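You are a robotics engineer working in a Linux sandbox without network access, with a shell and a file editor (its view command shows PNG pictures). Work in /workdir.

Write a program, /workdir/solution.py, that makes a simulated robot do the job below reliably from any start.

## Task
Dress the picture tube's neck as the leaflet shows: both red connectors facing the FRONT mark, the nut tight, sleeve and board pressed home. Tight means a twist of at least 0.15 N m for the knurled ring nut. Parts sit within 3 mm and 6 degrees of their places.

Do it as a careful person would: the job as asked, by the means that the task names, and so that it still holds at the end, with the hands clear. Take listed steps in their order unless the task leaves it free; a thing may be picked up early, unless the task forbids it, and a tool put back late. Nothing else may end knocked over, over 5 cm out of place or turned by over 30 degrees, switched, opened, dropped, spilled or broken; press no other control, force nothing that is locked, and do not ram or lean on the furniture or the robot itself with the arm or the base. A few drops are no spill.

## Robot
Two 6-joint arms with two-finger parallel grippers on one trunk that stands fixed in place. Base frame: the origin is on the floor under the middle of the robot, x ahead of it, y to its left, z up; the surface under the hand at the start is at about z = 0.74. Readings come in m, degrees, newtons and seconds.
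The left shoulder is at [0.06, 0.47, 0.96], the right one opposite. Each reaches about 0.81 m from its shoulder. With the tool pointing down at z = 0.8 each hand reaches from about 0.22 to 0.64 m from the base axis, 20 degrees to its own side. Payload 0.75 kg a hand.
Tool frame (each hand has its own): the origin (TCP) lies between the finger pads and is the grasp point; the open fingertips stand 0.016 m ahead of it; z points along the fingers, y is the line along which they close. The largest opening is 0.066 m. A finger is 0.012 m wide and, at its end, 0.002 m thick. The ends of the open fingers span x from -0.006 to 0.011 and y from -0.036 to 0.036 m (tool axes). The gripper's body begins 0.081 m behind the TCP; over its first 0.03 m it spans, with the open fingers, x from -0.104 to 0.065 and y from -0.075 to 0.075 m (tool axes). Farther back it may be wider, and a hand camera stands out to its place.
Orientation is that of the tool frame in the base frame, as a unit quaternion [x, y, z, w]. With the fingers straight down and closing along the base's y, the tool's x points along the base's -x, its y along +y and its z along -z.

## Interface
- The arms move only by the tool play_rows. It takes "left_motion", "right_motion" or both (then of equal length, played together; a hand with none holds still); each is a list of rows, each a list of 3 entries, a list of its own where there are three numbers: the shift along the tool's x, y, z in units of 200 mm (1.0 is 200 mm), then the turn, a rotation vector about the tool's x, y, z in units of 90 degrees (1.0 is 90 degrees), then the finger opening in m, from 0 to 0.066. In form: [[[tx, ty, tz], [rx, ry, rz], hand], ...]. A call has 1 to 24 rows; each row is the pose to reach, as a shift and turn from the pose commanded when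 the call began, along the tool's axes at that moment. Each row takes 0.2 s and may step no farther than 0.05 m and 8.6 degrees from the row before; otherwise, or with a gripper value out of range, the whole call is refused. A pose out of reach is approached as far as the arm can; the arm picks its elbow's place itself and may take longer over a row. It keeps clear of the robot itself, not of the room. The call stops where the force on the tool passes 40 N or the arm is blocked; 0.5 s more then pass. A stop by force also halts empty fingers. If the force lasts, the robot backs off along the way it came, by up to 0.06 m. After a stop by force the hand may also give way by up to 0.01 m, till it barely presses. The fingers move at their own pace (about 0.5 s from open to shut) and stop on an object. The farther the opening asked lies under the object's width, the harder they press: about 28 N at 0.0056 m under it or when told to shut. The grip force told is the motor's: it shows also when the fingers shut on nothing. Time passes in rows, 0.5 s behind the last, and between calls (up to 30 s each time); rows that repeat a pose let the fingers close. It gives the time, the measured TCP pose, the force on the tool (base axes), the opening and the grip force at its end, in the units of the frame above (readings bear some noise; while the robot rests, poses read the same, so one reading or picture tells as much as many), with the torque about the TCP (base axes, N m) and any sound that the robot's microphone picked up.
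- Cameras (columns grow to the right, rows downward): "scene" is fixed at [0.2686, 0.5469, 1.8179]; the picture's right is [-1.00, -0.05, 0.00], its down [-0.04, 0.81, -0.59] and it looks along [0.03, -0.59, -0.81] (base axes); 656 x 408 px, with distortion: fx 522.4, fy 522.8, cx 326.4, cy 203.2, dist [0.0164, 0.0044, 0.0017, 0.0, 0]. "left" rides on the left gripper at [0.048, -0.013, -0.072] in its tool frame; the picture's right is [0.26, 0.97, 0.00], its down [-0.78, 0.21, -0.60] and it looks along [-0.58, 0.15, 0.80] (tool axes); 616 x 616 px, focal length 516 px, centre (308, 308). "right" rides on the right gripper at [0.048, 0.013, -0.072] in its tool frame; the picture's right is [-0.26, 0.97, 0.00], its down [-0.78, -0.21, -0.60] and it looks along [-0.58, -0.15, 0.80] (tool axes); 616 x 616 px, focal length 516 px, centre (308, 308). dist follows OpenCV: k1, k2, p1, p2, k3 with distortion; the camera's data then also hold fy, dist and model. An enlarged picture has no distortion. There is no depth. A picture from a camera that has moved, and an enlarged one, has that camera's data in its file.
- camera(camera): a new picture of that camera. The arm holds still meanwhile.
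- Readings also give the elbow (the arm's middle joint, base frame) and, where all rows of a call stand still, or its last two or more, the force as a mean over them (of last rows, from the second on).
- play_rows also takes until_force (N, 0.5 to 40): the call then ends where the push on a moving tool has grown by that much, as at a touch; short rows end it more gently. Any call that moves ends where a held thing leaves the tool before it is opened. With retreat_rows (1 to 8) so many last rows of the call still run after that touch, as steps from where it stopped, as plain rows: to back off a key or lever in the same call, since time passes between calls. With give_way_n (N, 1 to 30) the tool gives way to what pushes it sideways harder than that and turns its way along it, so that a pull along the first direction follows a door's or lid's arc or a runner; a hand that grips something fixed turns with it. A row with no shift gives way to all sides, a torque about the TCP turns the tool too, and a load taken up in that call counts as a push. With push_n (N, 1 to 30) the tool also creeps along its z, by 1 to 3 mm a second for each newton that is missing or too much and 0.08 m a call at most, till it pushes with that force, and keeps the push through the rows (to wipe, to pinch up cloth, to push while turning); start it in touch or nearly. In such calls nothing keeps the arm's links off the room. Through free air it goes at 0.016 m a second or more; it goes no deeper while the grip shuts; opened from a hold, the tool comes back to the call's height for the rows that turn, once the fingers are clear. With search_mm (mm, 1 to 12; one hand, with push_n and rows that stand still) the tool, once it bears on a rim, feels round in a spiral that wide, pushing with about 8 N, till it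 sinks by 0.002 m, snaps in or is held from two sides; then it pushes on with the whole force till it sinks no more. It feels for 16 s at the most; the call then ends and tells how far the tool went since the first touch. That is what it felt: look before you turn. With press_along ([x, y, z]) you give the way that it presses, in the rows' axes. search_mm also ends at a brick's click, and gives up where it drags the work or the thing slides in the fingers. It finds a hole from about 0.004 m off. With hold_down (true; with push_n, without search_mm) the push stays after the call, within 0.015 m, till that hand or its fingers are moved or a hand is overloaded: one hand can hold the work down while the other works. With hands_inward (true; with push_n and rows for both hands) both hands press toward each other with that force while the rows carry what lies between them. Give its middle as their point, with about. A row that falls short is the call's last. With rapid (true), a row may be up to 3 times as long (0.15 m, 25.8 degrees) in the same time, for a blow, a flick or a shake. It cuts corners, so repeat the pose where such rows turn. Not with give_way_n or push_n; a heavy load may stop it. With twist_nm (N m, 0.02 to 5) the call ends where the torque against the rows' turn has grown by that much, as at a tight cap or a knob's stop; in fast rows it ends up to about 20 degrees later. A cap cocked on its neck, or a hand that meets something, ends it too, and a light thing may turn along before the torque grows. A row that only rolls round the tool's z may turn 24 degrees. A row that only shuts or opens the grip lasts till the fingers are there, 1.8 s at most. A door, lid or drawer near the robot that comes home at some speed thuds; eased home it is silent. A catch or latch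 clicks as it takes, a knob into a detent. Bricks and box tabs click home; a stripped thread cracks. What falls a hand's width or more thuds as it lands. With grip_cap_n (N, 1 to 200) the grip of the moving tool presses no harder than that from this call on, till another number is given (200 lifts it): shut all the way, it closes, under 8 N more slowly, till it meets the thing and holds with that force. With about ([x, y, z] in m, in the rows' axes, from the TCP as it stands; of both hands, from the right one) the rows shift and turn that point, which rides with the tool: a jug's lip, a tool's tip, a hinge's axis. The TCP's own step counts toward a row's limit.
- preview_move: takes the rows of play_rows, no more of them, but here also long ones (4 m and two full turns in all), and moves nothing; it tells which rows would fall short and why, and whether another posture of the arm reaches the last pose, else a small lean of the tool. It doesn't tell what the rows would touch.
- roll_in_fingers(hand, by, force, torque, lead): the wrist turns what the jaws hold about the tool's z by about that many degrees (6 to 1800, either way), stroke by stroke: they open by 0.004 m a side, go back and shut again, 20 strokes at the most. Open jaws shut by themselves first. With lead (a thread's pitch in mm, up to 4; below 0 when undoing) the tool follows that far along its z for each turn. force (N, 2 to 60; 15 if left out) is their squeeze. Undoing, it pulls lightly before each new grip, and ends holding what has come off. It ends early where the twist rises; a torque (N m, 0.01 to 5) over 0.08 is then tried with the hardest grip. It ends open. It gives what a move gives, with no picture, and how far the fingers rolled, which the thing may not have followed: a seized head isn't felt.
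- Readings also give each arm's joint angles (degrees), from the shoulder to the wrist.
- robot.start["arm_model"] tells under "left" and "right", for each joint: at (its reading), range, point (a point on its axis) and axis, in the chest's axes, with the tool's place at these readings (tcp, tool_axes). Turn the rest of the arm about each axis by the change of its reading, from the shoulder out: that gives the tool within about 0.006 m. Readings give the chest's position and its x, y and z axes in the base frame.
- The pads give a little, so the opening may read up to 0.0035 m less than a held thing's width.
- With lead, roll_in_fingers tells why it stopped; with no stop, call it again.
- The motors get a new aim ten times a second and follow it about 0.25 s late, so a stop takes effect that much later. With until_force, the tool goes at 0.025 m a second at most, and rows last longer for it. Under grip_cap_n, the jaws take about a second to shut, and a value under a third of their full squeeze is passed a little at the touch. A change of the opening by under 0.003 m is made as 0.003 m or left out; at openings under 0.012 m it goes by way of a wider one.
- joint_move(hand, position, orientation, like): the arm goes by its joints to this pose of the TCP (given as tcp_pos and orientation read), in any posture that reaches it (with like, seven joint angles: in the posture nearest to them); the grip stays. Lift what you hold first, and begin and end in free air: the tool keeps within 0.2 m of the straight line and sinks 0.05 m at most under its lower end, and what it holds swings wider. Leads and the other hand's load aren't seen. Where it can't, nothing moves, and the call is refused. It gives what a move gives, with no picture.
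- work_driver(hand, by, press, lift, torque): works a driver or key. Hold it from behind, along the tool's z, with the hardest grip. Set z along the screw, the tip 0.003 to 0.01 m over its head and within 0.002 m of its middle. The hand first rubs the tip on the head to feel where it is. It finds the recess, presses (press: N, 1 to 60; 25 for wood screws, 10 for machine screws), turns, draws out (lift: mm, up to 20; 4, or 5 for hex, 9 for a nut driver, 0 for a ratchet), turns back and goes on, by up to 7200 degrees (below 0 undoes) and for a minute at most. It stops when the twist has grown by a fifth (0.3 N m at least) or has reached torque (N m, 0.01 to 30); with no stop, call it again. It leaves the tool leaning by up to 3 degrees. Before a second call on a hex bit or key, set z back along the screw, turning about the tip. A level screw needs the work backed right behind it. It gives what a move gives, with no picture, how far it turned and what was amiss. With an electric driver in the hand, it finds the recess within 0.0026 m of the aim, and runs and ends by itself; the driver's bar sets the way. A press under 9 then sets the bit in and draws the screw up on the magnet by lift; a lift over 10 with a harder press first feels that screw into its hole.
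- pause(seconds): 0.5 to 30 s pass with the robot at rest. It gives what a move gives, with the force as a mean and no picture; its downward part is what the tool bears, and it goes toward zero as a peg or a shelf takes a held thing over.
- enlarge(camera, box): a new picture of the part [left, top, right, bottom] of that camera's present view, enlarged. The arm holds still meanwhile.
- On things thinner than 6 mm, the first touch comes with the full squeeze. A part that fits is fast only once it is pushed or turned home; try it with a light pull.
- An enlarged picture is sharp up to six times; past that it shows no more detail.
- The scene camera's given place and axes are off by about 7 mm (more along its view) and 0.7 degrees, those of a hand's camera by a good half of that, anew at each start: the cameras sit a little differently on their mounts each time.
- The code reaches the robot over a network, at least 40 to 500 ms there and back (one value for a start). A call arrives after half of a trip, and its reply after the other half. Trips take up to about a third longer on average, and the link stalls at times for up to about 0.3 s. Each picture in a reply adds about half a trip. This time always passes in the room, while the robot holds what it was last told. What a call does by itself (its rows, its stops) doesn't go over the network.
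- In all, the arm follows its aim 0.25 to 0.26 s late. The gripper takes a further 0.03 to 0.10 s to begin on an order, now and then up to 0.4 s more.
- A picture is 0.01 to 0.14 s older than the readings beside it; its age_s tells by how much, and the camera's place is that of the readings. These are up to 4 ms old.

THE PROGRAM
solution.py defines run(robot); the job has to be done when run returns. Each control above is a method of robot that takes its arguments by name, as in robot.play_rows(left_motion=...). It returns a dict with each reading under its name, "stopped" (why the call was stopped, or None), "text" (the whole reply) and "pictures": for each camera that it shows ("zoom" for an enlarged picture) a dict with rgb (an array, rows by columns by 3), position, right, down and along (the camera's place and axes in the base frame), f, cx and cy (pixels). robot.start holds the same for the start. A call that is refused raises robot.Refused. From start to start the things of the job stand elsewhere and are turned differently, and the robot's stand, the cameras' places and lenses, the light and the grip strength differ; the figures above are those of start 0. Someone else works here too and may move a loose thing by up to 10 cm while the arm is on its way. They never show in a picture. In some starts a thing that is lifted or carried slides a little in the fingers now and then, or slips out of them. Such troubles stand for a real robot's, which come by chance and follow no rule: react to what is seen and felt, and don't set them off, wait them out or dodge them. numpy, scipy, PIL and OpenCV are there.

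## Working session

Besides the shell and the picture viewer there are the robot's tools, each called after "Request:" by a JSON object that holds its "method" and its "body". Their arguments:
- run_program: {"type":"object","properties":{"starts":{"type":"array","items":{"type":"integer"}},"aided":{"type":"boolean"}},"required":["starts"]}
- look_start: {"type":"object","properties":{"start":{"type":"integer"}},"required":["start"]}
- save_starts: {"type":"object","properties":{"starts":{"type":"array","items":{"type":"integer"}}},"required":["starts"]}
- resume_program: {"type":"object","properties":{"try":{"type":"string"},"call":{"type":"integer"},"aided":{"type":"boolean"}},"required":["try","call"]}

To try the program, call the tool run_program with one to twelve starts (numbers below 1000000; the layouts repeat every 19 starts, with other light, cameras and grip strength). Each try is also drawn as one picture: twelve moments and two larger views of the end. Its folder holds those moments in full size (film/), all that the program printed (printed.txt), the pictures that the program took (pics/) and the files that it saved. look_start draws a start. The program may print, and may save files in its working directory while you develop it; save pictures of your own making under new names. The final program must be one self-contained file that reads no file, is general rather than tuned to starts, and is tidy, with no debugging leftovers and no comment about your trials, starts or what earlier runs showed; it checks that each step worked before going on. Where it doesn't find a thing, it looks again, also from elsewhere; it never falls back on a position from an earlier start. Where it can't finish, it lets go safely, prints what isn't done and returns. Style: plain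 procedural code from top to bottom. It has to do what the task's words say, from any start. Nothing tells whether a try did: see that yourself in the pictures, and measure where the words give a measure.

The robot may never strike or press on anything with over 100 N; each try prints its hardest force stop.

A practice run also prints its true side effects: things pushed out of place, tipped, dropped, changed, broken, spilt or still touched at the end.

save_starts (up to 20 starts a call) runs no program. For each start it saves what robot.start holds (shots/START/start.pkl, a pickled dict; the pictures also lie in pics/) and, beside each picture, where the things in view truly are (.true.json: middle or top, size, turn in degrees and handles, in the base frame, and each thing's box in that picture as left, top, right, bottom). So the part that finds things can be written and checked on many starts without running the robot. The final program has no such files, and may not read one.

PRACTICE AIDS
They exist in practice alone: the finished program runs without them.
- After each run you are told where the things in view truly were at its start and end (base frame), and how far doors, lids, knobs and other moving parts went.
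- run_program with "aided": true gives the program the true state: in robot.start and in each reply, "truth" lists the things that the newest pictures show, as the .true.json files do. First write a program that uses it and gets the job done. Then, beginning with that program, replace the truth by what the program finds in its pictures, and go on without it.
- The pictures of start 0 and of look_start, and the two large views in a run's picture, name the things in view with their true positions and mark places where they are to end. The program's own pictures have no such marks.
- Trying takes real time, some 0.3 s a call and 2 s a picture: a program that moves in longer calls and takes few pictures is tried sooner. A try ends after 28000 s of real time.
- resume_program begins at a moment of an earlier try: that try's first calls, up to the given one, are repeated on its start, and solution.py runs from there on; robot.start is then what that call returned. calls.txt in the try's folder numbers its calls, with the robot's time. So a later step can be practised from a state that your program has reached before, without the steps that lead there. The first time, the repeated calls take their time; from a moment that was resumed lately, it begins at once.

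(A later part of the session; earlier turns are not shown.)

```bash
cd /workdir; cat src/c_cal.py src/d_see.py
```

```text
# ---------------------------------------------------------------- calibrating both arms from their own pictures

def landmarks(pictures):
    """Rows of (picture, landmark, u, v) for the marks that three or more pictures share."""
    sift, matcher, parent = cv2.SIFT_create(1500, contrastThreshold=0.015, enable_precise_upscale=True), cv2.BFMatcher(), {}

    def root(key):
        while parent.setdefault(key, key) != key:
            key = parent[key]
        return key

    for picture in pictures:
        if "spots" not in picture:
            spots, looks = sift.detectAndCompute(cv2.cvtColor(picture["rgb"], cv2.COLOR_RGB2GRAY), None)
            picture["spots"] = (np.array([s.pt for s in spots]).reshape(-1, 2) + 0.5 - picture["centre"]) / picture["f"]
            picture["looks"] = np.sqrt(looks / looks.sum(1, keepdims=True)) if len(spots) > 15 else None
            picture["matches"] = {}
    for (i, a), (j, b) in itertools.combinations(enumerate(pictures), 2):
        if j not in a["matches"]:
            a["matches"][j] = []
            if a["looks"] is None or b["looks"] is None:
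                continue
            pairs = np.array([(m.queryIdx, m.trainIdx) for m, n in matcher.knnMatch(a["looks"], b["looks"], k=2)
                              if m.distance < 0.75 * n.distance], int).reshape(-1, 2)
            pairs = pairs[norm(a["spots"][pairs[:, 0]] - b["spots"][pairs[:, 1]]) > 2 / a["f"]]
            if len(pairs) >= 14:
                agree = cv2.findEssentialMat(a["spots"][pairs[:, 0]], b["spots"][pairs[:, 1]], np.eye(3), cv2.RANSAC, 0.999, 1 / a["f"])[1]
                if agree is not None and agree.sum() >= 13:
                    a["matches"][j] = pairs[agree.ravel() > 0].tolist()
        for m, n in a["matches"][j]:
            parent[root((i, m))] = root((j, n))
    groups = {}
    for key in list(parent):
        groups.setdefault(root(key), []).append(key)
    shared = [g for g in groups.values() if len(g) >= 3 and len({i for i, _ in g}) == len(g)]
    return np.array([(i, k, *pictures[i]["spots"][m]) for k, g in enumerate(shared) for i, m in g]).reshape(-1, 4)


def summed(index, values, count):
    total = np.zeros((count,) + values.shape[1:])
    np.add.at(total, index, values)
    return total


def calibrate(pictures):
    """Bundle adjustment of each arm's errors. Returns the landmarks' places."""
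    rows, n, focal = landmarks(pictures), len(pictures), pictures[0]["f"]
    if len(rows) < 150:
        raise RuntimeError("the cameras see too little to calibrate the arms")
    spread = np.r_[np.radians([0.5, 0.5, 0.5, 4, 4, 4]), [0.004] * 3, np.radians([0.4] * 3), [0.004] * 3]
    prior = np.r_[spread, spread, np.tile([0.0002] * 3 + [np.radians(0.03)] * 3, n)] ** -2
    x = np.r_[ARMS[HANDS[0]]["error"], ARMS[HANDS[1]]["error"], np.zeros(6 * n)]

    def cameras():
        chain = np.c_[np.zeros((6 * n, 30)), np.eye(6 * n)]
        for k, hand in enumerate(HANDS):
            ARMS[hand]["error"] = x[15 * k:15 * k + 15].copy()
        for i, picture in enumerate(pictures):
            k, own = HANDS.index(picture["arm"]["name"]), x[30 + 6 * i:36 + 6 * i]
            eye, axes, chain[6 * i:6 * i + 6, 15 * k:15 * k + 15] = camera_pose(picture["arm"], picture["joints"])
            picture["eye"], picture["axes"] = eye + own[:3], turn(own[3:]) @ axes
        return np.array([p["eye"] for p in pictures]), np.array([p["axes"] for p in pictures]), chain

    eyes, axes, chain = cameras()
    for gate, scale in ((90, 15), (30, 5), (10, 2), (3, 0.6), (1.2, 0.3)):
        view, mark, uv = rows[:, 0].astype(int), rows[:, 1].astype(int), rows[:, 2:]
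        rays = np.einsum("nij,nj->ni", axes[view], np.c_[uv, np.ones(len(uv))])
        across = np.eye(3) - np.einsum("ni,nj->nij", rays, rays) / norm(rays)[:, None, None] ** 2
        A = summed(mark, across, mark[-1] + 1)
        points = np.linalg.solve(A + 1e-9 * np.eye(3), summed(mark, across @ eyes[view][..., None], len(A)))[..., 0]
        seen = np.einsum("ni,nij->nj", points[mark] - eyes[view], axes[view])
        good = (np.linalg.eigvalsh(A)[:, 0] > 0.01) & (np.abs(points[:, 2] - 0.85) < 0.25)
        good = good[mark] & (seen[:, 2] > 0.03) & (norm(seen[:, :2] / seen[:, 2:] - uv) * focal < gate)
        good &= np.bincount(mark, good)[mark] >= 3
        kept, mark = np.unique(mark[good], return_inverse=True)
        view, uv, points = view[good], uv[good], points[kept]
        if len(points) < 30:
            raise RuntimeError("the pictures do not agree well enough to calibrate the arms")
        for _ in range(6):
            d = points[mark] - eyes[view]
            seen = np.einsum("ni,nij->nj", d, axes[view])
            miss = (seen[:, :2] / seen[:, 2:] - uv) * focal
            weight = (scale ** 2 + norm(miss) ** 2) ** -0.5
            lens = np.concatenate([np.broadcast_to(np.eye(2), (len(d), 2, 2)), -(seen[:, :2] / seen[:, 2:])[..., None]], 2)
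            by_point = lens @ axes[view].transpose(0, 2, 1) * (focal * weight / seen[:, 2])[:, None, None]
            J = np.concatenate([-by_point, np.cross(by_point, d[:, None]), by_point, (miss * weight[:, None])[..., None]], 2)
            H = J.transpose(0, 2, 1) @ J
            of_view, of_point = summed(view, H, n), summed(mark, H, len(points))
            mixed = np.zeros((n, 6, len(points), 3))
            mixed[view, :, mark] = H[:, :6, 6:9]
            mixed = mixed.reshape(6 * n, len(points), 3)
            loose = np.linalg.inv(of_point[:, 6:9, 6:9] + 1e-3 * np.eye(3))
            spent = np.einsum("api,pij->apj", mixed, loose).reshape(6 * n, -1)
            reduced = block_diag(*of_view[:, :6, :6]) - spent @ mixed.reshape(6 * n, -1).T
            pull = of_view[:, :6, 9].ravel() - spent @ of_point[:, 6:9, 9].ravel()
            step = -np.linalg.solve(chain.T @ reduced @ chain + np.diag(prior), chain.T @ pull + prior * x)
            points -= np.einsum("pij,pj->pi", loose, of_point[:, 6:9, 9] + np.einsum("api,a->pi", mixed, chain @ step))
            x += step
            eyes, axes, chain = cameras()
    return points


# ---------------------------------------------------------------- the parts, and finding them in pictures
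# Each part's frame lies in the middle of its underside, x toward its front. Model sizes are in mm.

def circle(colour, radius, z, inward=False, centre=(0, 0), count=72, side=0):
    """A face's round edge: points, directions off the face and along the edge. side 1 or -1: its near or far half only."""
    a = np.arange(count) * 2 * np.pi / count
    out = np.c_[np.cos(a), np.sin(a), 0 * a]
    return dict(colour=colour, at=(out * radius + [*centre, z]) / 1000, off=-out if inward else out, along=np.cross(UP, out), side=side)


def outline(colour, corners, z, angle=0, count=12):
    """A face's straight edges through corners listed counter-clockwise."""
    corners = np.c_[corners, np.full(len(corners), z)] @ rz(np.radians(angle)).T / 1000
    share = np.linspace(0.15, 0.85, count)[:, None]
    along = np.repeat(np.diff(corners, axis=0), count, 0)
    along /= norm(along)[:, None]
    return dict(colour=colour, at=np.concatenate([a + share * (b - a) for a, b in zip(corners, corners[1:])]),
                off=np.cross(along, UP), along=along, side=0)


def box(x0, x1, y):
    return [(x0, -y), (x1, -y), (x1, y), (x0, y), (x0, -y)]


def patch(x0, x1, y, z, angles=(0,)):
    grid = np.array([(x, w, z) for x in np.linspace(x0, x1, 3) for w in np.linspace(-y, y, 9)]) / 1000
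    return np.concatenate([grid @ rz(np.radians(a)).T for a in angles])


def magnet_ring(colour):
    return dict(height=0.004, face=0.004, radius=0.031, rests=0.018, width=0.044, pinch=0.002, bite=0.004, turns=AROUND_FRONT,
                bands=[(colour, 16.5, 20.5, 0.3, 1), (colour, 0, 12, 0.6, 0), (colour, 26, 32, 0.6, 0.1)],
                front=(colour, patch(24.5, 29.5, 2.5, 4, (-25, 25))),
                edges=[circle(colour, 21.9, 0, side=1), circle(colour, 21.9, 4, side=-1),
                       circle(colour, 15.1, 0, True, side=1), circle(colour, 15.1, 4, True, side=-1)]
                + [outline(colour, box(23, 30.3, 3.1)[:4], 4, a, 5) for a in (-25, 25)])


AROUND_FRONT = [0, 10, -10, 20, -20, 180, 170, -170, 160, -160]
PARTS = {
    "yoke": dict(height=0.047, face=0.047, radius=0.031, rests=0, width=0.044, pinch=0.041, bite=0.008, heave=1.6, turns=AROUND_FRONT,
                 bands=[("white", 13.5, 20.5, 0.4, 1), ("white", 0, 9, 1.3, 0), ("white", 26, 32, 0.6, 0), ("red", 22, 32, -0.04, 0.06)],
                 front=("red", patch(23.5, 26.5, 11.5, 46)),
                 edges=[circle("white", 21.9, 47), circle("white", 11.6, 47, True), outline("red", box(20.3, 27.3, 12.5)[:4], 46)]),
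    "sleeve": dict(height=0.032, face=0.010, radius=0.021, rests=0, width=0.0286, pinch=0.022, bite=0.009, turns=[0],
                   bands=[("black", 0, 19, 0.5, 1), ("black", 25, 32, 0.7, 0), ("mat", 25, 34, -0.1, 0.5)],
                   edges=[circle("black", 20.5, 0, side=1), circle("black", 20.5, 10, side=-1), circle("black", 13.5, 32, side=-1),
                          circle("rim", 11.4, 32, True)]),
    "orange ring": magnet_ring("orange"),
    "blue ring": magnet_ring("blue"),
    "green ring": magnet_ring("green"),
    "nut": dict(height=0.011, face=0.011, radius=0.021, rests=0, width=0.041, pinch=0.007, bite=0.004, turns=[0],
                bands=[("white", 16, 19.5, 0.3, 1), ("white", 0, 12, 0.7, 0), ("white", 25, 31, 0.5, 0)],
                edges=[circle("white", 20.5, 11), circle("white", 14.8, 11, True)]),
    "board": dict(height=0.028, face=0.028, radius=0.038, rests=0, width=0.026, pinch=0.0245, bite=0.004, turns=[0, 180],
                  bands=[("white", 0, 12, 0.4, 1), ("white", 19, 25, 0.6, 0), ("red", 16, 28, 0, 0.07), ("green", 16, 30, -0.04, 0.12)],
                  front=("red", patch(18, 22, 11, 21)),
                  edges=[outline("white", box(-15.5, 11.5, 13), 28), outline("red", box(16.7, 23.2, 12), 21)]
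                  + [circle("white", 3, 13, centre=(x, y), count=16) for x in (-21, 21) for y in (-24, 24)]),
}
TUBE_HEIGHT = 0.206
LABEL = dict(front=None, edges=[outline("red", box(71, 87, 35), -198, count=16)])
HUES = {"orange": (0.64, 0.28, 0.08), "blue": (0.11, 0.26, 0.63), "green": (0.17, 0.63, 0.20), "red": (0.76, 0.12, 0.12),
        "mat": (0.24, 0.41, 0.35)}


def ramp(value, low, high):
    return np.clip((value - low) / (high - low), 0, 1)


def likeness(rgb, colour):
    """How well pixels fit a named colour, from 0 to 1."""
    red, green, blue = rgb[..., 0], rgb[..., 1], rgb[..., 2]
    most, least = np.maximum(np.maximum(red, green), blue), np.minimum(np.minimum(red, green), blue)
    if colour == "white":
        return ramp(least, 55, 80) * ramp(least / (most + 1), 0.62, 0.72) * ramp(red / (green + 1), 0.75, 0.85)
    if colour in ("black", "rim"):
        return ramp(most, 70, 50) * ramp(most - least, 20, 12)
    shares = rgb / (red + green + blue + 1)[..., None]
    return ramp(norm(shares - np.float32(HUES[colour])), *((0.10, 0.06) if colour == "mat" else (0.20, 0.12))) * ramp(most, 30, 50)


def colours_at(picture, points):
    """The picture's colours at a grid of points, and which of them it shows at all."""
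    uv = np.clip(project(picture, points) - 0.5, -9, 9999).astype(np.float32)
    inside = (uv >= 0).all(-1) & (uv <= np.array(picture["rgb"].shape[1::-1]) - 1).all(-1)
    return cv2.remap(picture["rgb"].astype(np.float32), uv[..., 0], uv[..., 1], cv2.INTER_LINEAR), inside


def search(model, pictures, pose, span, cell, spin=True):
    """Slide the model's pattern over the plane of its face around the pose. Returns the best pose and its votes."""
    p, R = pose
    xs, ys = (np.arange(-s - 0.035, s + 0.035, cell) for s in np.broadcast_to(span, 2))
    grid = p + np.stack(np.broadcast_arrays(xs[:, None], ys, model["face"]), -1) @ R.T
    steps = np.arange(-round(0.035 / cell), round(0.035 / cell) + 1) * cell * 1000
    radii, votes = np.hypot(steps[:, None], steps), 0
    for picture in pictures:
        (rgb, inside), score = colours_at(picture, grid), 1
        shown = {band[0]: likeness(rgb, band[0]) for band in model["bands"]}
        for colour, inner, outer, bad, good in model["bands"]:
            kernel = ((radii >= inner) & (radii <= outer)).astype(np.float32)
            share = np.where(inside, shown[colour], 0.3 * (good < bad)).astype(np.float32)
            score = score * ramp(cv2.filter2D(share, -1, kernel / kernel.sum()), bad, good)
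        votes = votes + score
    margin = len(steps) // 2
    votes = votes[margin:-margin, margin:-margin]
    i, j = np.unravel_index(votes.argmax(), votes.shape)
    p = p + R @ [xs[i + margin], ys[j + margin], 0]
    if spin and "front" in model:
        colour, points = model["front"]
        turns = np.array([R @ rz(a) for a in np.radians(np.arange(0, 360, 2))])
        grid = p + points @ turns.transpose(0, 2, 1)
        R = turns[sum(likeness(colours_at(picture, grid)[0], colour).mean(1) ** 2 for picture in pictures).argmax()]
    return (p, R), votes[i, j]


def edge_planes(edge, picture, p, R, reach):
    """Look across a model edge for the real one. Returns its model points and the planes of sight they should lie in."""
    at, off, along = p + edge["at"] @ R.T, edge["off"] @ R.T, edge["along"] @ R.T
    sight = at - picture["eye"]
    step = max(0.7 * norm(sight).mean() / picture["f"], reach / 25)
    n = int(reach / step) + 6
    points = at[:, None] + off[:, None] * (np.arange(-n, n + 1) * step)[:, None]
    samples = [colours_at(picture, points + along[:, None] * step * k) for k in (-2, -1, 0, 1, 2)]
    rgb = np.mean([s[0] for s in samples], 0)
    use = samples[2][1].all(1) & (edge["side"] * np.sum(off * sight, 1) <= 0)
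    face = rgb[use, n - 1 - min(int(0.0009 / step), n - 1)]
    face = face[likeness(face, edge["colour"]) > 0.5]
    if len(face) < 4:
        return np.zeros((0, 3)), np.zeros((0, 3)), np.zeros(0)
    rgb, face = np.sqrt(rgb + 2), np.sqrt(np.median(face, 0) + 2)
    means = cv2.blur(rgb, (3, 1))
    inner, outer = means[:, 1:-5], means[:, 5:-1]
    contrast = norm(inner - outer)
    if edge["colour"] != "black":
        contrast *= np.sum(inner - outer, -1) > 0 if edge["colour"] in ("white", "rim") else 1
    score = np.minimum(contrast, 4) * np.exp(-(norm(means[:, :-6] - face) / 2.5) ** 2) + 0.05 * contrast
    best, rows = score.argmax(1), np.arange(len(at))
    window = np.clip(best[:, None] + np.arange(-3, 4), 0, contrast.shape[1] - 1)
    slope = norm(np.diff(rgb[:, 2:-2], axis=1))
    slope = (slope[:, 1:] + slope[:, :-1])[rows[:, None], window] ** 2
    shift = ((slope * window).sum(1) / (slope.sum(1) + 1e-9) + 3 - n) * step
    use &= score[rows, best] > (0.7 if edge["colour"] == "rim" else 1.3)
    normal = np.cross(sight + off * shift[:, None], along)
    normal /= norm(normal)[:, None]
    return (at - p)[use], normal[use], np.sum(normal * sight, 1)[use]


def fit(model, pictures, pose, lift=0.003, tilt=0.001):
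    """Fit the model's edges to the pictures; lift and tilt say how far height and lean may stray from the pose.
    Returns the pose and the share of edge points that agree with it."""
    p, R = pose
    prior = np.array([0.02, 0.02, lift, tilt, tilt, 0.5 if "front" in model else 0.001]) ** -2
    for reach in (0.004, 0.003, 0.002, 0.0012, 0.0008):
        found = [edge_planes(edge, picture, p, R, reach) for edge in model["edges"] for picture in pictures]
        lever, normal, miss = (np.concatenate(column) for column in zip(*found))
        J, x = np.c_[normal, np.cross(lever, normal)], np.zeros(6)
        strayed = np.r_[p - pose[0], turn_of(R @ pose[1].T)]
        for scale in reach * np.array([0.6, 0.4, 0.3, 0.2, 0.15, 0.15]):
            weight = (1 + ((miss + J @ x) / scale) ** 2) ** -2 / (2 * scale) ** 2
            x = -np.linalg.solve(J.T @ (J * weight[:, None]) + np.diag(prior), J.T @ (weight * miss) + prior * strayed)
        p, R = p + x[:3], turn(x[3:]) @ R
    expected = len(pictures) * sum(len(edge["at"]) / (1 + abs(edge["side"])) for edge in model["edges"])
    return (p, R), np.sum(np.abs(miss + J @ x) < 0.0003) / expected
```

```bash
cd /workdir; cat src/e_plan.py src/f_find.py
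```

```text
# ---------------------------------------------------------------- choosing grips that are in reach and clear of things

TRAVEL = 0.295
HEADINGS = np.radians(np.arange(0, 360, 10))
LEANS = np.radians([0, 7, 14, 21, 28, 35, -10, -20])
LOW_LIMITS, HIGH_LIMITS = np.radians([-120, -60, 0, -75, 28, -160]), np.radians([120, 68, 135, 75, 120, 160])


def gripper_points(opening):
    """Points on the fingers, the camera, the gripper's body and the wrist, in the tool frame."""
    points = [(x * (1 + 1.5 * s), side * (opening / 2 + y * (0.003 + 0.03 * s)), 0.016 - 0.097 * s)
              for s in (0, 0.15, 0.3, 0.5, 0.75) for x in (-0.006, 0.011) for y in (0, 1) for side in (-1, 1)]
    points += [(x, y, -0.081) for x in np.linspace(-0.104, 0.065, 7) for y in np.linspace(-0.075, 0.075, 6)]
    points += [(x, y, -0.115) for x in (-0.104, 0.075) for y in (-0.075, -0.025, 0.025, 0.075)]
    points += [(x, y, -0.06) for x in (0.035, 0.065) for y in (-0.03, 0, 0.03)]
    points += [(0.04 * np.cos(a), 0.04 * np.sin(a), z) for z in (-0.15, -0.19) for a in np.arange(6) * np.pi / 3]
    return np.array(points)


def obstacles(but=None, neck=True):
    """Each obstacle is what lies under a rounded rectangle: its middle, axes, half sizes and corner radius."""
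    (cap, axes), table = WORLD["tube"], WORLD["table"]
    foot = np.r_[cap[:2], table]
    things = [(np.array([-0.3, 0, 0.835]), np.eye(3), 0.485, 1.0, 0), (foot + 0.010 * UP, axes, 0.090, 0.108, 0),
              (foot + 0.042 * UP, axes, 0.042, 0.107, 0), (foot + 0.085 * UP, axes, 0.040, 0.060, 0.028)]
    if neck:
        things += [(cap, axes, 0, 0, 0.025), (cap - 0.04 * UP, axes, 0, 0, 0.032)]
    things += WORLD["leaflet"]
    for name, (p, _) in WORLD["loose"].items():
        if name != but:
            things.append((p + PARTS[name]["height"] * UP, np.eye(3), 0, 0, PARTS[name]["radius"]))
    for name, p in WORLD["pegs"].items():
        if but not in WORLD["loose"] or norm(p - WORLD["loose"][but][0]) > 0.03:
            things.append((p + 0.006 * UP, np.eye(3), 0, 0, 0.016))
    return [np.array(column) for column in zip(*things)]


def clearance(points, things):
    middle, axes, half_x, half_y, radius = things
    local = (points - middle[:, None]) @ axes
    beside = np.hypot(np.maximum(np.abs(local[..., 0]) - half_x[:, None], 0), np.maximum(np.abs(local[..., 1]) - half_y[:, None], 0))
    return np.hypot(np.maximum(beside - radius[:, None], 0), np.maximum(local[..., 2], 0)).min()


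def stretch(arm, p, R):
    return norm(p - arm["hand"] * R[:, 2] - arm["shoulder"] - arm["error"][12:])


def reachable(arm, p, R):
    if stretch(arm, p, R) > REACH:
        return False
    q = inverse(arm, p, R)
    return bool((q > LOW_LIMITS).all() and (q < HIGH_LIMITS).all() and norm((p - arm["hand"] * R[:, 2] - arm["shoulder"])[:2]) > 0.12)


def overhead(arm, p, R):
    """The pose at travelling height over p, drawn in toward the shoulder as far as its reach needs."""
    top = np.r_[p[:2], max(p[2], WORLD["table"] + TRAVEL)]
    inward = np.r_[(arm["shoulder"] - top + arm["hand"] * R[:, 2])[:2], 0]
    while stretch(arm, top, R) > REACH - 0.004 and norm(top - p) < 0.5:
        top = top + inward / norm(inward) * 0.004
    return top, R


def grip_pose(name, place, heading, lean):
    """The tool's pose that pinches a part which stands at that place."""
    R = pointing(heading, lean)
    return place + PARTS[name]["pinch"] * UP - (0.016 - PARTS[name]["bite"]) * R[:, 2], R


def way_in(arm, p, R):
    """From travelling height to a grip: overhead, the pose to look from, and just above the part."""
    look = p - 0.06 * R[:, 2]
    return [overhead(arm, look, R), (look, R), (p + 0.022 * UP, R)]


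def path_cost(arm, name, poses, things):
    """How awkward a path is; infinite where it is out of reach or touches something."""
    if not all(reachable(arm, *pose) for pose in poses):
        return np.inf
    R, hand = poses[0][1], gripper_points(min(WIDE_OPEN, PARTS[name]["width"] + 0.016))
    places = np.concatenate([np.linspace(a[0], b[0], 2 + int(norm(a[0] - b[0]) / 0.03)) for a, b in zip(poses, poses[1:])])
    pivots = forward(arm, inverse(arm, *poses[-1]))[3]
    forearm = np.linspace(pivots[2], pivots[3], 10) + arm["error"][12:]
    gap = min(clearance((places[:, None] + hand @ R.T).reshape(-1, 3), things), clearance(forearm, things) - 0.045)
    if gap < 0.003:
        return np.inf
    return 20 * ramp(gap, 0.02, 0.003) + 8 * ramp(max(stretch(arm, *pose) for pose in poses[1:]), 0.57, REACH)


def table_costs(arm, name, place, things):
    """The cost of gripping a part at this place, by heading and lean."""
    costs = np.full((len(HEADINGS), len(LEANS)), np.inf)
    for (i, heading), (j, lean) in itertools.product(enumerate(HEADINGS), enumerate(LEANS)):
        pose = grip_pose(name, place, heading, lean)
        if reachable(arm, *pose):
            costs[i, j] = path_cost(arm, name, way_in(arm, *pose) + [pose], things) + np.degrees(abs(lean)) * 0.2
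    return costs


def neck_costs(arm, name):
    """The cost of bringing a part down over the neck, by heading and lean."""
    costs, things = np.full((len(HEADINGS), len(LEANS)), np.inf), obstacles(but=name, neck=False)
    for (i, heading), (j, lean) in itertools.product(enumerate(HEADINGS), enumerate(LEANS)):
        path = [grip_pose(name, WORLD["tube"][0] + z * UP, heading, lean) for z in (0.012, 0, SEATS[name])]
        if lean >= 0:
            costs[i, j] = path_cost(arm, name, path, things) + np.degrees(lean) * 0.4
    return costs


def free_spots(name):
    """Bare places on the mat, well apart, where a part can be set down for a new grip."""
    things, spots = obstacles(but=name), []
    grid = np.array([(x, y, WORLD["table"]) for x in np.arange(0.26, 0.53, 0.02) for y in np.arange(-0.40, 0.41, 0.02)])
    around = grid[:, None] + np.array([(0, 0, 0)] + [rz(a)[:, 0] * 0.045 for a in np.arange(8) * np.pi / 4])
    mat = sum(likeness(colours_at(picture, around)[0], "mat") for picture in WORLD["pictures"]).min(1) > 1
    far = np.max([norm((grid - arm["shoulder"])[:, :2]) for arm in ARMS.values()], 0)
    for spot in grid[mat][np.argsort(far[mat])]:
        if clearance(spot[None], things) > PARTS[name]["radius"] + 0.022 and all(norm(spot - s) > 0.055 for s in spots):
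            spots.append(spot)
    return spots[:12]


def plan(name):
    """The next leg of the part's cheapest way onto the neck: arm, the hand's turn against the part, lean, and where
    to set it down (None: onto the neck). A round part's turn is the hand's heading at each end."""
    model, (place, axes), count = PARTS[name], WORLD["loose"][name], len(HEADINGS)
    things, keyed = obstacles(but=name), "front" in model
    turns = [round(t / 10) for t in model["turns"]]

    def by_yaw(costs):
        """[the part's yaw, turn, lean]"""
        if not keyed:
            return np.broadcast_to(costs.min(0), (count, 1, len(LEANS)))
        return np.stack([np.roll(costs, -t, 0) + 2 * abs(np.sin(HEADINGS[t])) for t in turns], 1)

    yaw, front = (round(np.arctan2(R[1, 0], R[0, 0]) / HEADINGS[1]) % count for R in (axes, WORLD["tube"][1]))
    main = WORLD["main"]
    at_neck, here = neck_costs(main, name), {main["name"]: table_costs(main, name, place, things)}
    ending = by_yaw(at_neck)[front]
    total = by_yaw(here[main["name"]])[yaw] + ending
    best = (total.min(), main["name"], *np.unravel_index(total.argmin(), total.shape), None, front, at_neck)
    if best[0] > (60 if "ring" in name else 40):
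        spots = free_spots(name)
        there = {hand: [table_costs(arm, name, spot, things) for spot in spots] for hand, arm in ARMS.items()}
        legs = {hand: np.array([by_yaw(costs) for costs in there[hand]]).reshape(len(spots), count, len(turns), len(LEANS)) for hand in HANDS}
        onward = (legs[main["name"]] + ending).min((2, 3))
        for hand in HANDS:
            arriving = (legs[hand] + onward[..., None, None]).min((0, 1), initial=np.inf)
            onward = np.minimum(onward, (legs[hand] + arriving).min((2, 3)) + 40)
        for hand in HANDS if spots else ():
            if hand not in here:
                here[hand] = table_costs(ARMS[hand], name, place, things)
            total = by_yaw(here[hand])[yaw] + legs[hand] + onward[..., None, None] + 25
            if total.min() < best[0]:
                spot, spot_yaw, t, l = np.unravel_index(total.argmin(), total.shape)
                best = (total.min(), hand, t, l, spots[spot], spot_yaw, there[hand][spot])
    cost, hand, t, l, spot, end_yaw, end_costs = best
    if not np.isfinite(cost):
        raise RuntimeError(f"no free way to take the {name} to the neck")
    leg = dict(arm=ARMS[hand], lean=LEANS[l], spot=spot, cost=cost)
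    if keyed:
        return dict(leg, turn=HEADINGS[turns[t]], end=WORLD["tube"][1] if spot is None else rz(HEADINGS[end_yaw]))
    return dict(leg, turn=HEADINGS[here[hand][:, l].argmin()], end=rz(HEADINGS[end_costs[:, l].argmin()]))


SEATS = {"yoke": -0.113, "sleeve": -0.066, "orange ring": -0.057, "blue ring": -0.053, "green ring": -0.049, "nut": -0.045, "board": -0.013}


# ---------------------------------------------------------------- taking stock

def find_leaflet(points):
    """The leaflet as an obstacle: the plane through the raised landmarks away from the tube."""
    raised = points[(points[:, 2] > WORLD["table"] + 0.05) & (points[:, 0] > 0.3) & (norm((points - WORLD["tube"][0])[:, :2]) > 0.13)]
    best, random = raised[:0], np.random.default_rng(0)
    for _ in range(300 if len(raised) > 20 else 0):
        a, b, c = raised[random.choice(len(raised), 3, replace=False)]
        normal = np.cross(b - a, c - a)
        best = max(best, raised[np.abs((raised - a) @ normal) < 0.004 * norm(normal)], key=len)
    if len(best) < 20:
        return []
    middle = best.mean(0)
    normal = np.linalg.svd(best - middle, full_matrices=False)[2][2]
    normal *= np.sign(normal[2])
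    side = np.cross(UP, normal) / norm(normal[:2])
    slope, across = np.cross(normal, side), (best - middle) @ side
    middle = middle + side * (across.max() + across.min()) / 2 + slope * (WORLD["table"] + 0.133 - middle[2]) / slope[2]
    return [(middle, np.c_[side, slope, normal], max(0.43 - np.ptp(across) / 2, 0.22), 0.158, 0)]


def look_at(arm, point, heading, lean, distance):
    """A pose that has the point that far ahead of the fingers, leant further where the reach needs it."""
    R = within_reach(dict(arm, hand=arm["hand"] + distance), point, pointing(heading, lean), REACH - 0.012)
    return point - distance * R[:, 2], R


def find_cradle(pictures, table):
    """The tube's pose (top of the cap, x toward FRONT), from the red label on the cradle that covers the mat."""
    xs, ys, steps = np.arange(0.15, 0.7, 0.003), np.arange(-0.5, 0.5, 0.003), np.arange(-54, 55) * 0.003
    grid = np.stack(np.broadcast_arrays(xs[:, None], ys, table + 0.008), -1)
    red, mat = (sum(likeness(colours_at(picture, grid)[0], colour) for picture in pictures) for colour in ("red", "mat"))
    best = (0.6, None)
    for angle in np.radians(np.arange(0, 360, 3)):
        x, y, _ = np.moveaxis(np.stack(np.broadcast_arrays(steps[:, None], steps, 0), -1) @ rz(angle), -1, 0)
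        label, outside = (np.abs(x - 0.079) < 0.008) & (np.abs(y) < 0.035), np.maximum(np.abs(x) - 0.09, np.abs(y) - 0.108)
        body, margin = outside < 0, (outside > 0) & (outside < 0.015)
        score = cv2.filter2D(ramp(red, 0.5, 2), -1, label / label.sum())
        score += cv2.filter2D(ramp(mat, 2, 5), -1, margin / margin.sum() - 2 * body / body.sum())
        i, j = np.unravel_index(score.argmax(), score.shape)
        if score[i, j] > best[0]:
            best = score[i, j], (np.array([xs[i], ys[j], table + TUBE_HEIGHT]), rz(angle))
    if best[1] is None:
        raise RuntimeError("the cradle's FRONT mark is not in view")
    WORLD["score"] = best[0]
    return fit(LABEL, pictures, best[1])[0]


def find_cap(pictures, tube):
    """The middle of the cap's top, from the red top of its key in close pictures."""
    offset, rays = tube[1] @ [0.0085, 0, -0.001], []
    key = tube[0] + offset
    for picture in pictures:
        pixel = norm(key - picture["eye"]) / picture["f"]
        stats, middles = cv2.connectedComponentsWithStats((likeness(picture["rgb"].astype(np.float32), "red") > 0.5).astype(np.uint8))[2:]
        for area, middle in zip(stats[:, 4] * pixel ** 2, middles + 0.5):
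            if 1.5e-6 < area < 6e-6 and norm(middle - project(picture, key)) * pixel < 0.010:
                ray = picture["axes"] @ np.r_[middle - picture["centre"], picture["f"]]
                rays.append((np.eye(3) - np.outer(ray, ray) / (ray @ ray), picture["eye"]))
    if len(rays) < 3:
        raise RuntimeError("the key on the tube's cap is not in view")
    for scale in (0.01, 0.002, 0.0005, 0.0003):
        weights = [1 / (scale ** 2 + norm(across @ (key - eye)) ** 2) for across, eye in rays]
        key = np.linalg.solve(sum(w * across for w, (across, _) in zip(weights, rays)),
                              sum(w * across @ eye for w, (across, eye) in zip(weights, rays)))
    WORLD["agree"] = [round(norm(across @ (key - eye)) * 1000, 2) for across, eye in rays]
    return key - offset


def take_stock():
    """Survey the table with both hands, calibrate them, and find the tube, the leaflet and the parts."""
    for arm in ARMS.values():
        move(arm, survey_pose(arm, *PARKED))
    pictures = WORLD["pictures"] = [picture for arm in ARMS.values() for picture in survey(arm)]
    heights = calibrate(pictures)[:, 2]
    tube = find_cradle(pictures, np.percentile(heights[np.abs(heights - 0.74) < 0.03], 12))
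    arm = WORLD["main"] = min(ARMS.values(), key=lambda a: norm(a["shoulder"] - tube[0]))
    bearing = np.arctan2(*(tube[0] - arm["shoulder"])[1::-1])
    close, near = [], []
    for swing, lean, distance in ((-60, 0, 0.07), (-35, 25, 0.06), (0, 30, 0.10), (40, 20, 0.07), (65, -5, 0.09), (0, 0, 0.05), (-30, -12, 0.10)):
        p, R = look_at(arm, tube[0], bearing + np.radians(swing) * arm["side"], np.radians(lean), distance)
        move(arm, (np.r_[p[:2], max(p[2], tube[0][2] + 0.08)], R), (p, R), rest=3)
        near.append(photograph(arm))
        close.append(close_up(arm, tube[0], 0.022))
    pictures += near
    points = calibrate(pictures)
    for picture in close:
        picture["eye"], picture["axes"], _ = camera_pose(arm, picture["joints"])
    axes = fit(LABEL, pictures, (find_cap(close, tube), tube[1]))[0][1]
    axes = rz(np.arctan2(axes[1, 0], axes[0, 0]))
    cap = find_cap(close, (tube[0], axes))
    WORLD.update(tube=(cap, axes), table=cap[2] - TUBE_HEIGHT, loose={}, pegs={}, close=close)
    WORLD["leaflet"] = find_leaflet(points)
    for name, model in PARTS.items():
        pose, votes = search(model, pictures, (np.array([0.45, 0, WORLD["table"] + model["rests"]]), np.eye(3)), (0.28, 0.68), 0.002)
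        WORLD["loose"][name] = pose
        WORLD.setdefault("votes", {})[name] = votes
        if model["rests"]:
            WORLD["pegs"][name] = pose[0]
    move(arm, survey_pose(arm, *PARKED))
```

```bash
cd /workdir; cat src/g_do.py src/h_job.py; cat solution.py; cat dev/L.py
```

```text
# ---------------------------------------------------------------- fine moves

def glide(arm, goal, step=0.005, **options):
    """Go from where the tool truly is to the goal, taking up each joint's slack as it turns round."""
    here, aim, slack, poses = where(arm), inverse(arm, *arm["aim"]), arm["slack"], []
    joints = [inverse(arm, p - arm["error"][12:], R) for p, R in [here] + line(arm, here, goal, step)]
    for change in wrap(np.diff(joints, axis=0)):
        taken = np.clip(slack + 6 * change, -play_of(arm), play_of(arm))
        aim, slack = aim + change + taken - slack, taken
        poses.append(forward(arm, aim)[:2])
    return play(arm, poses + poses[-1:], **options)


def shift(arm, vector, step=0.005, **options):
    p, R = where(arm)
    return glide(arm, (p + vector, R), step, **options)


def settle(arm, goal, within=0.0006, tries=10):
    """Glide again and again until the tool stands at the goal."""
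    for _ in range(tries):
        glide(arm, goal)
        p, R = where(arm)
        miss, w = goal[0] - p, turn_of(goal[1] @ R.T)
        say("   settle", (miss * 1000).round(1), np.degrees(w).round(1))
        if norm(miss[:2]) < within and abs(miss[2]) < 2 * within and norm(w) < 0.015:
            break


def set_grip(arm, opening, **options):
    arm["grip"] = float(np.clip(opening, 0, WIDE_OPEN))
    return play(arm, [arm["aim"]] * 3, **options)


def inspect(arm, name, pose, span):
    """Find a part that stands upright near the pose."""
    model = PARTS[name]
    picture = close_up(arm, pose[0] + model["face"] * UP, model["radius"] + span + 0.006)
    found, votes = search(model, [picture], pose, span, 0.0007)
    found, agree = fit(model, [picture], found, 0.002)
    show(model, picture, found, name)
    say("  inspect", name, "moved", ((found[0] - pose[0]) * 1000).round(1), np.degrees(turn_of(found[1] @ pose[1].T)).round(1), "votes %.2f agree %.2f" % (votes, agree))
    return found, agree, picture


def inspect_held(arm, name, held):
    """The part's pose in the tool frame. It may have slid or swung between the pads."""
    model = PARTS[name]
    picture = close_up(arm, placed(where(arm), held)[0] + model["face"] * UP, model["radius"] + 0.012)
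    best = fit(model, [picture], placed(picture["tool"], held), 0.004, 0.1)
    for swing in np.radians([0, 8, -8, 16, -16]):
        if best[1] < 0.55:
            guess = placed(picture["tool"], placed(((0, 0, 0.008) - ry(swing)[:, 2] * 0.008, ry(swing)), held))
            guess = search(model, [picture], guess, 0.01, 0.0007, spin=False)[0]
            best = max(best, fit(model, [picture], guess, 0.004, 0.1), key=lambda found: found[1])
    found = relative(picture["tool"], best[0])
    show(model, picture, best[0], name)
    say("  held", name, (found[0] * 1000).round(1), "moved", ((found[0] - held[0]) * 1000).round(1), np.degrees(turn_of(found[1] @ held[1].T)).round(1), "agree %.2f" % best[1])
    return found, best[1]


def relative(frame, pose):
    return (pose[0] - frame[0]) @ frame[1], frame[1].T @ pose[1]


def placed(frame, pose):
    return frame[0] + frame[1] @ pose[0], frame[1] @ pose[1]


def tool_for(held, pose):
    """The tool's pose that puts the held part at this pose."""
    R = pose[1] @ held[1].T
    return pose[0] - R @ held[0], R


def yaw_of(R):
    return np.arctan2(R[1, 0], R[0, 0])


def pick(name, leg):
    arm, model, pose = leg["arm"], PARTS[name], WORLD["loose"][name]

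    def grip():
        return grip_pose(name, pose[0], leg["turn"] + (yaw_of(pose[1]) if "front" in model else 0), leg["lean"])

    arm["grip"] = WIDE_OPEN
    top, look, _ = way_in(arm, *grip())
    move(arm, overhead(arm, *where(arm)), top, look, rest=3)
    pose, agree, _ = inspect(arm, name, pose, 0.012)
    arm["grip"] = min(WIDE_OPEN, model["width"] + 0.016)
    settle(arm, way_in(arm, *grip())[2], 0.0015, 3)
    pose, agree, _ = inspect(arm, name, pose, 0.004)
    settle(arm, grip(), 0.001, 4)
    held = relative(where(arm), pose)
    r = set_grip(arm, model["width"] - 0.010)
    say("grip", arm["opening"], r[arm["name"] + "_gripper_force"], arm["force"])
    held, agree = inspect_held(arm, name, held)
    heave(arm, model.get("heave", 0.7))
    held, agree = inspect_held(arm, name, held)
    return held


def heave(arm, extra, height=0.035):
    """Lift straight up. The shoulder gets a head start, or the other joints would drag the load first."""
    joints = inverse(arm, *arm["aim"])
    joints[1] -= arm["slack"][1] + (1 + extra) * play_of(arm)[1]
    play(arm, [forward(arm, joints)[:2]])
    shift(arm, height * UP, 0.012)


def lower(arm, depth, push, step=0.004):
    """Go down by the depth at most, or till the tool pushes that many newtons harder. Then ease off.
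    Returns the height reached and whether it met something."""
    floor, base, met = where(arm)[0][2] - depth, None, False
    for _ in range(int((depth + 0.001 * push) / step) + 6):
        left = where(arm)[0][2] - floor
        if met or left < 0.0007:
            break
        if base is None or arm["force"][2] < base + 2:
            lead, slack = where(arm)[0] - as_true(arm, *arm["aim"])[0], arm["slack"]
        r = shift(arm, -min(step, max(left, 0.002)) * UP)
        state(arm, r, "lower")
        base = min(arm["force"][2], 3) if base is None else base
        met = arm["force"][2] > base + push
    reached, (p, R) = where(arm)[0], as_true(arm, *arm["aim"])
    if base is not None and reached[2] - p[2] > lead[2] + 0.002:
        r = play(arm, [as_read(arm, reached - lead, R)] * 2)
        arm["slack"] = slack
        state(arm, r, "eased")
    return reached[2], met


def let_go(arm, name, wider=0.012):
    r = set_grip(arm, PARTS[name]["width"] + wider)
    p, R = where(arm)
    heave(arm, 0.3, 0.03)
    move(arm, overhead(arm, *where(arm)))


def set_down(arm, name, held, spot, axes):
    goal = tool_for(held, (spot + 0.006 * UP, axes))
    move(arm, overhead(arm, *where(arm)), *way_in(arm, *goal))
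    held, agree = inspect_held(arm, name, held)
    settle(arm, tool_for(held, (spot + 0.006 * UP, axes)), 0.002, 3)
    lower(arm, 0.012, 4, 0.003)
    WORLD["loose"][name] = np.r_[placed(where(arm), held)[0][:2], WORLD["table"]], axes
    let_go(arm, name)


def facing(name, held, end):
    """The axes at which the held part is to end. For a round part, end is the hand's heading."""
    return end if "front" in PARTS[name] else end @ rz(-yaw_of(held[1].T @ ry(np.pi)))


def fetch(name):
    while True:
        leg = plan(name)
        arm = leg["arm"]
        say("leg", name, arm["name"], "lean %.0f turn %.0f cost %.0f" % (np.degrees(leg["lean"]), np.degrees(leg["turn"]), leg["cost"]), leg["spot"])
        for other in ARMS.values():
            if other is not arm:
                move(other, survey_pose(other, *PARKED))
        held = pick(name, leg)
        axes = facing(name, held, leg["end"])
        if leg["spot"] is None:
            del WORLD["loose"][name]
            return arm, held, axes
        set_down(arm, name, held, leg["spot"], axes)


def over_neck(arm, name, held, axes):
    cap = WORLD["tube"][0]
    goal = tool_for(held, (cap + 0.02 * UP, axes))
    move(arm, overhead(arm, *where(arm)), overhead(arm, *goal), goal)
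    held, agree = inspect_held(arm, name, held)
    settle(arm, tool_for(held, (cap + 0.005 * UP, axes)))
    return held


# ---------------------------------------------------------------- work at the neck

def height_of(arm, held):
    return placed(where(arm), held)[0][2] - WORLD["tube"][0][2]


def feed(arm, held, axes, edge, past, aside):
    """Bring the held part down the neck's axis, steering at each step, till it is past the edge that it must go over."""
    axis, forces = WORLD["tube"][0] + aside, []
    for _ in range(40):
        p, R = placed(where(arm), held)
        height = p[2] - axis[2]
        if height > edge + 0.001 or not forces:
            forces.append(arm["force"][2])
        if height < past or arm["force"][2] > max(np.median(forces[-3:]), 0) + 5:
            break
        step = np.clip((height - edge - 0.004) / 2, 0.002, 0.008)
        goal = np.r_[(p + 0.7 * (axis - p))[:2], p[2] - step], turn(0.7 * turn_of(axes @ R.T)) @ R
        r = glide(arm, tool_for(held, goal))
        say("   feed", ((placed(where(arm), held)[0] - WORLD["tube"][0]) * 1000).round(1), arm["force"].round(0), r.get("heard", ""))
    return height < past


def thread_on(arm, name, held, axes):
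    cap, edge = WORLD["tube"][0], EDGES[name]
    goal = tool_for(held, (cap + 0.02 * UP, axes))
    move(arm, overhead(arm, *where(arm)), overhead(arm, *goal), goal)
    for attempt in range(8):
        held, agree = inspect_held(arm, name, held)
        aside = rz(2.4 * attempt)[:, 0] * 0.0009 * (attempt > 1)
        settle(arm, tool_for(held, (cap + aside + 0.012 * UP, axes)), 0.0015, 3)
        if feed(arm, held, axes, edge[0], edge[1], aside):
            return held
        say("held up", name, height_of(arm, held))
        shift(arm, (0.025 - height_of(arm, held)) * UP)
    raise RuntimeError(f"the {name} does not go on")


def tighten(arm):
    cap = WORLD["tube"][0]
    bearing, place = np.arctan2(*(cap - arm["shoulder"])[1::-1]), cap - 0.0435 * UP
    for stroke in range(16):
        set_grip(arm, 0.052)
        settle(arm, grip_pose("nut", place + 0.001 * UP, bearing + np.radians(80), 0), 0.001, 4)
        set_grip(arm, 0.031)
        shift(arm, -0.001 * UP)
        turned, twist, out = 0, 0, []
        while turned < 160 and twist < 0.3:
            angle = 15 if twist < 0.12 else 4
            p, R = where(arm)
            twist = glide(arm, (p - 0.0001 * UP, rz(-np.radians(angle)) @ R))[arm["name"] + "_torque"][2]
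            turned += angle
            out.append(twist)
        state(arm, tag="stroke %s" % np.round(out, 2))
        if twist >= 0.3:
            return
    raise RuntimeError("the nut does not come tight")


EDGES = {"yoke": (-0.013, -0.028), "sleeve": (-0.013, -0.028), "orange ring": (-0.034, -0.040), "blue ring": (-0.034, -0.040),
         "green ring": (-0.034, -0.040), "nut": (-0.034, -0.039), "board": (0, -0.004)}
import sys; sys.path.insert(0,'/workdir/dev')
from L import *
def run(robot):
    begin(robot); load_world('/workdir/dev/w21.pkl'); QUIET.add('settle')
    cap,axes=WORLD['tube']
    try:
      for name in PARTS:
        arm,held,axes=fetch(name)
        if name=='board':
            WORLD['held']=held; checkpoint('board'); SHOWN[:]=SHOWN[-12:]
        held=thread_on(arm,name,held,axes)
        if height_of(arm,held)>SEATS[name]+0.012: shift(arm,(SEATS[name]+0.008-height_of(arm,held))*UP)
        if 'ring' in name: h,met=lower(arm,height_of(arm,held)-SEATS[name]-0.002,4,0.003)
        else: h,met=lower(arm,0.02,{'yoke':6,'sleeve':25,'nut':3,'board':25}[name],0.003)
        print('bottom',((placed(where(arm),held)[0]-cap)*1000).round(1),met)
        if name=='nut': tighten(arm)
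        if name=='board': inspect_held(arm,name,held)
        let_go(arm,name)
        print(truth(name))
    finally: finish(6,0.45)
import glob as _g, pickle, sys, time
for _f in sorted(_g.glob('/workdir/src/[a-y]_*.py')):
    exec(compile(open(_f).read(),_f,'exec'))
np.set_printoptions(precision=4,suppress=True,linewidth=170)
D=np.degrees; Rd=np.radians
def dump(o,fn): pickle.dump(o,open(fn,'wb'))
def load(fn): return pickle.load(open(fn,'rb'))
def hush(): print('\n'*2500)
NAMES={'yoke':'deflection yoke','sleeve':'magnet sleeve','orange ring':'purity ring','blue ring':'four-pole ring','green ring':'six-pole ring','nut':'knurled ring nut','board':'neck board'}
def yaw(R): return D(np.arctan2(R[1,0],R[0,0]))
def sheet(*a,**k):
    import common; common.sheet(*a,**k)
def draw(model,pic,pose,gamma=0.7,pts=True):
    im=(255*(pic['rgb']/255)**gamma).astype(np.uint8).copy()
    for e in model['edges']:
        for u in project(pic,pose[0]+e['at']@pose[1].T): cv2.circle(im,tuple(int(v) for v in np.clip((u-0.5)*16,-1e6,1e6)),20,(255,0,255),-1,cv2.LINE_AA,4)
    return im
def resid(model,pics,pose):
    out=[]
    for e in model['edges']:
        r=[]
        for p in pics:
            lv,n,m=edge_planes(e,p,*pose,0.0012)
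            if not len(m): r.append('  -  '); continue
            i=np.array([np.argmin(norm(e['at']@pose[1].T-l)) for l in lv]); o=np.sum((e['off']@pose[1].T)[i]*n,1)
            r.append('%5.2f(%d)'%(np.median(-m/o)*1000,len(m)))
        out.append(e['colour'][:3]+' '+' '.join(r))
    return out
def save_world(fn='world.pkl'): dump((ARMS,{k:v for k,v in WORLD.items() if k!='robot'}),fn)
def load_world(fn):
    A,W=load(fn); r=WORLD.get('robot'); old={h:dict(a) for h,a in ARMS.items()}
    ARMS.clear(); ARMS.update(A); WORLD.update(W)
    for h in old:
        for k in ('read','aim','opening','force','slack'): ARMS[h][k]=old[h][k]
SHOWN=[]; FITS=[]
def say(*a): print(*a)
def show(model,pic,pose,name=''):
    SHOWN.append(draw(model,pic,pose))
    FITS.append((name,{k:v for k,v in pic.items() if k!='arm'},pose))
def truth(name,cam='scene'):
    r=WORLD['robot'].camera(camera=cam)
    for t in r.get('truth') or []:
        if t['name']==NAMES[name]: return t
def state(arm,r=None,tag=''):
    p,R=where(arm); a=as_true(arm,*arm['aim'])[0]; cap=WORLD['tube'][0]
    print(tag,'tcp-cap',((p-cap)*1000).round(1),'lag',((p-a)*1000).round(1),'F',arm['force'].round(1),'open %.1f'%(arm['opening']*1000),r and r['stopped'],r and r.get('sound',''))
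def finish(cols=5,scale=0.5):
    if SHOWN: sheet(SHOWN,'shown.png',cols,scale)
    dump(FITS,'fits.pkl'); hush()
def state(arm,r=None,tag=''):
    p,R=where(arm); a=as_true(arm,*arm['aim'])[0]; cap=WORLD['tube'][0]
    extra=[l for l in r['text'].split('\n') if not l.startswith(('time','left','right','chest','stops so'))] if r else ''
    print(tag,((p-cap)*1000).round(1),'lag',((p-a)*1000).round(1),'F',arm['force'].round(0),'o %.1f'%(arm['opening']*1000),extra or '')
def checkpoint(tag):
    r=note(WORLD['robot'].pause(seconds=0.5)); print('CHECKPOINT',tag,r['time'])
    W={k:v for k,v in WORLD.items() if k not in('robot','close')}; W['pictures']=[{k:v for k,v in p.items() if k not in('looks','spots','matches')} for p in W['pictures']]
    dump((ARMS,W),'/workdir/dev/ck_%s.pkl'%tag)
def restore(robot,tag):
    A,W=load('/workdir/dev/ck_%s.pkl'%tag); ARMS.clear(); ARMS.update(A); WORLD.clear(); WORLD.update(W); WORLD['robot']=robot
QUIET=set()
def say(*a):
    if a[0].strip() not in QUIET: print(*a)
```

View /workdir/start0/pics/000_scene.png

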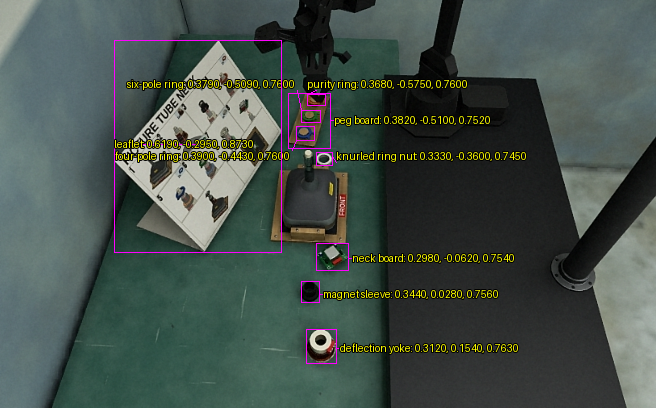

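```bash
cd /workdir; ls runs | tail -12; ls runs/026_start21 | head -20; ls runs/026_start21/pics | wc -l; cat last.sh; ls pics | head -50; cat dev/common.py; df -h /workdir | tail -1
```

```text
016_start36
016_start37
017_start21
018_start21
019_start21
020_start21
021_start21
022_start21
023_start21
024_start21
025_start21
026_start21
calls.txt
film
film.png
fits.pkl
pics
printed.txt
shown.png
solution.py
112
r=$(ls -d runs/* | tail -1); grep -v '^$' $r/printed.txt | sed "s/np.float64//g; s/'size': [^]]*],//; s/'name': //"; cp $r/shown.png pics/a.png 2>/dev/null
a.png
b.png
sc0.png
sc12.png
sc18.png
sc6.png
top0.png
top1.png
z0.png
z12.png
z14.png
z4.png
z8.png
import json, pickle, numpy as np, cv2
from PIL import Image
def load_pic(base):
    d=json.load(open(base+'.json'))
    for k in ('position','right','down','along'): d[k]=np.array(d[k],float)
    d['rgb']=np.array(Image.open(base+'.png').convert('RGB'))
    return d
def camR(p):
    R=np.stack([p['right'],p['down'],p['along']],1); u,_,v=np.linalg.svd(R); return u@v
def K(p): return np.array([[p['f'],0,p['cx']],[0,p.get('fy',p['f']),p['cy']],[0,0,1.]])
def ray(p,uv):
    uv=np.array(uv,float).reshape(-1,1,2)
    n=cv2.undistortPoints(uv,K(p),np.array(p.get('dist',[0]*5),float)).reshape(-1,2)
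    d=np.c_[n,np.ones(len(n))]@camR(p).T
    return d
def onplane(p,uv,z):
    d=ray(p,uv); t=(z-p['position'][2])/d[:,2]
    return p['position']+d*t[:,None]
def proj(p,X):
    X=np.array(X,float).reshape(-1,3); c=(X-p['position'])@camR(p)
    return cv2.projectPoints(c,np.zeros(3),np.zeros(3),K(p),np.array(p.get('dist',[0]*5),float))[0].reshape(-1,2)
def sheet(ims,fn,cols=2,scale=1.0):
    ims=[Image.fromarray(i) if isinstance(i,np.ndarray) else (Image.open(i) if isinstance(i,str) else i) for i in ims]
    if scale!=1: ims=[i.resize((int(i.width*scale),int(i.height*scale)),Image.LANCZOS) for i in ims]
    w=max(i.width for i in ims); h=max(i.height for i in ims)
    W=Image.new('RGB',(w*cols,h*((len(ims)+cols-1)//cols)))
    for j,im in enumerate(ims): W.paste(im,((j%cols)*w,(j//cols)*h))
    W.save(fn)
def start(i): return pickle.load(open(f'/workdir/shots/{i}/start.pkl','rb'))
/dev/vda        252G  5.7G   76G   7% /
```

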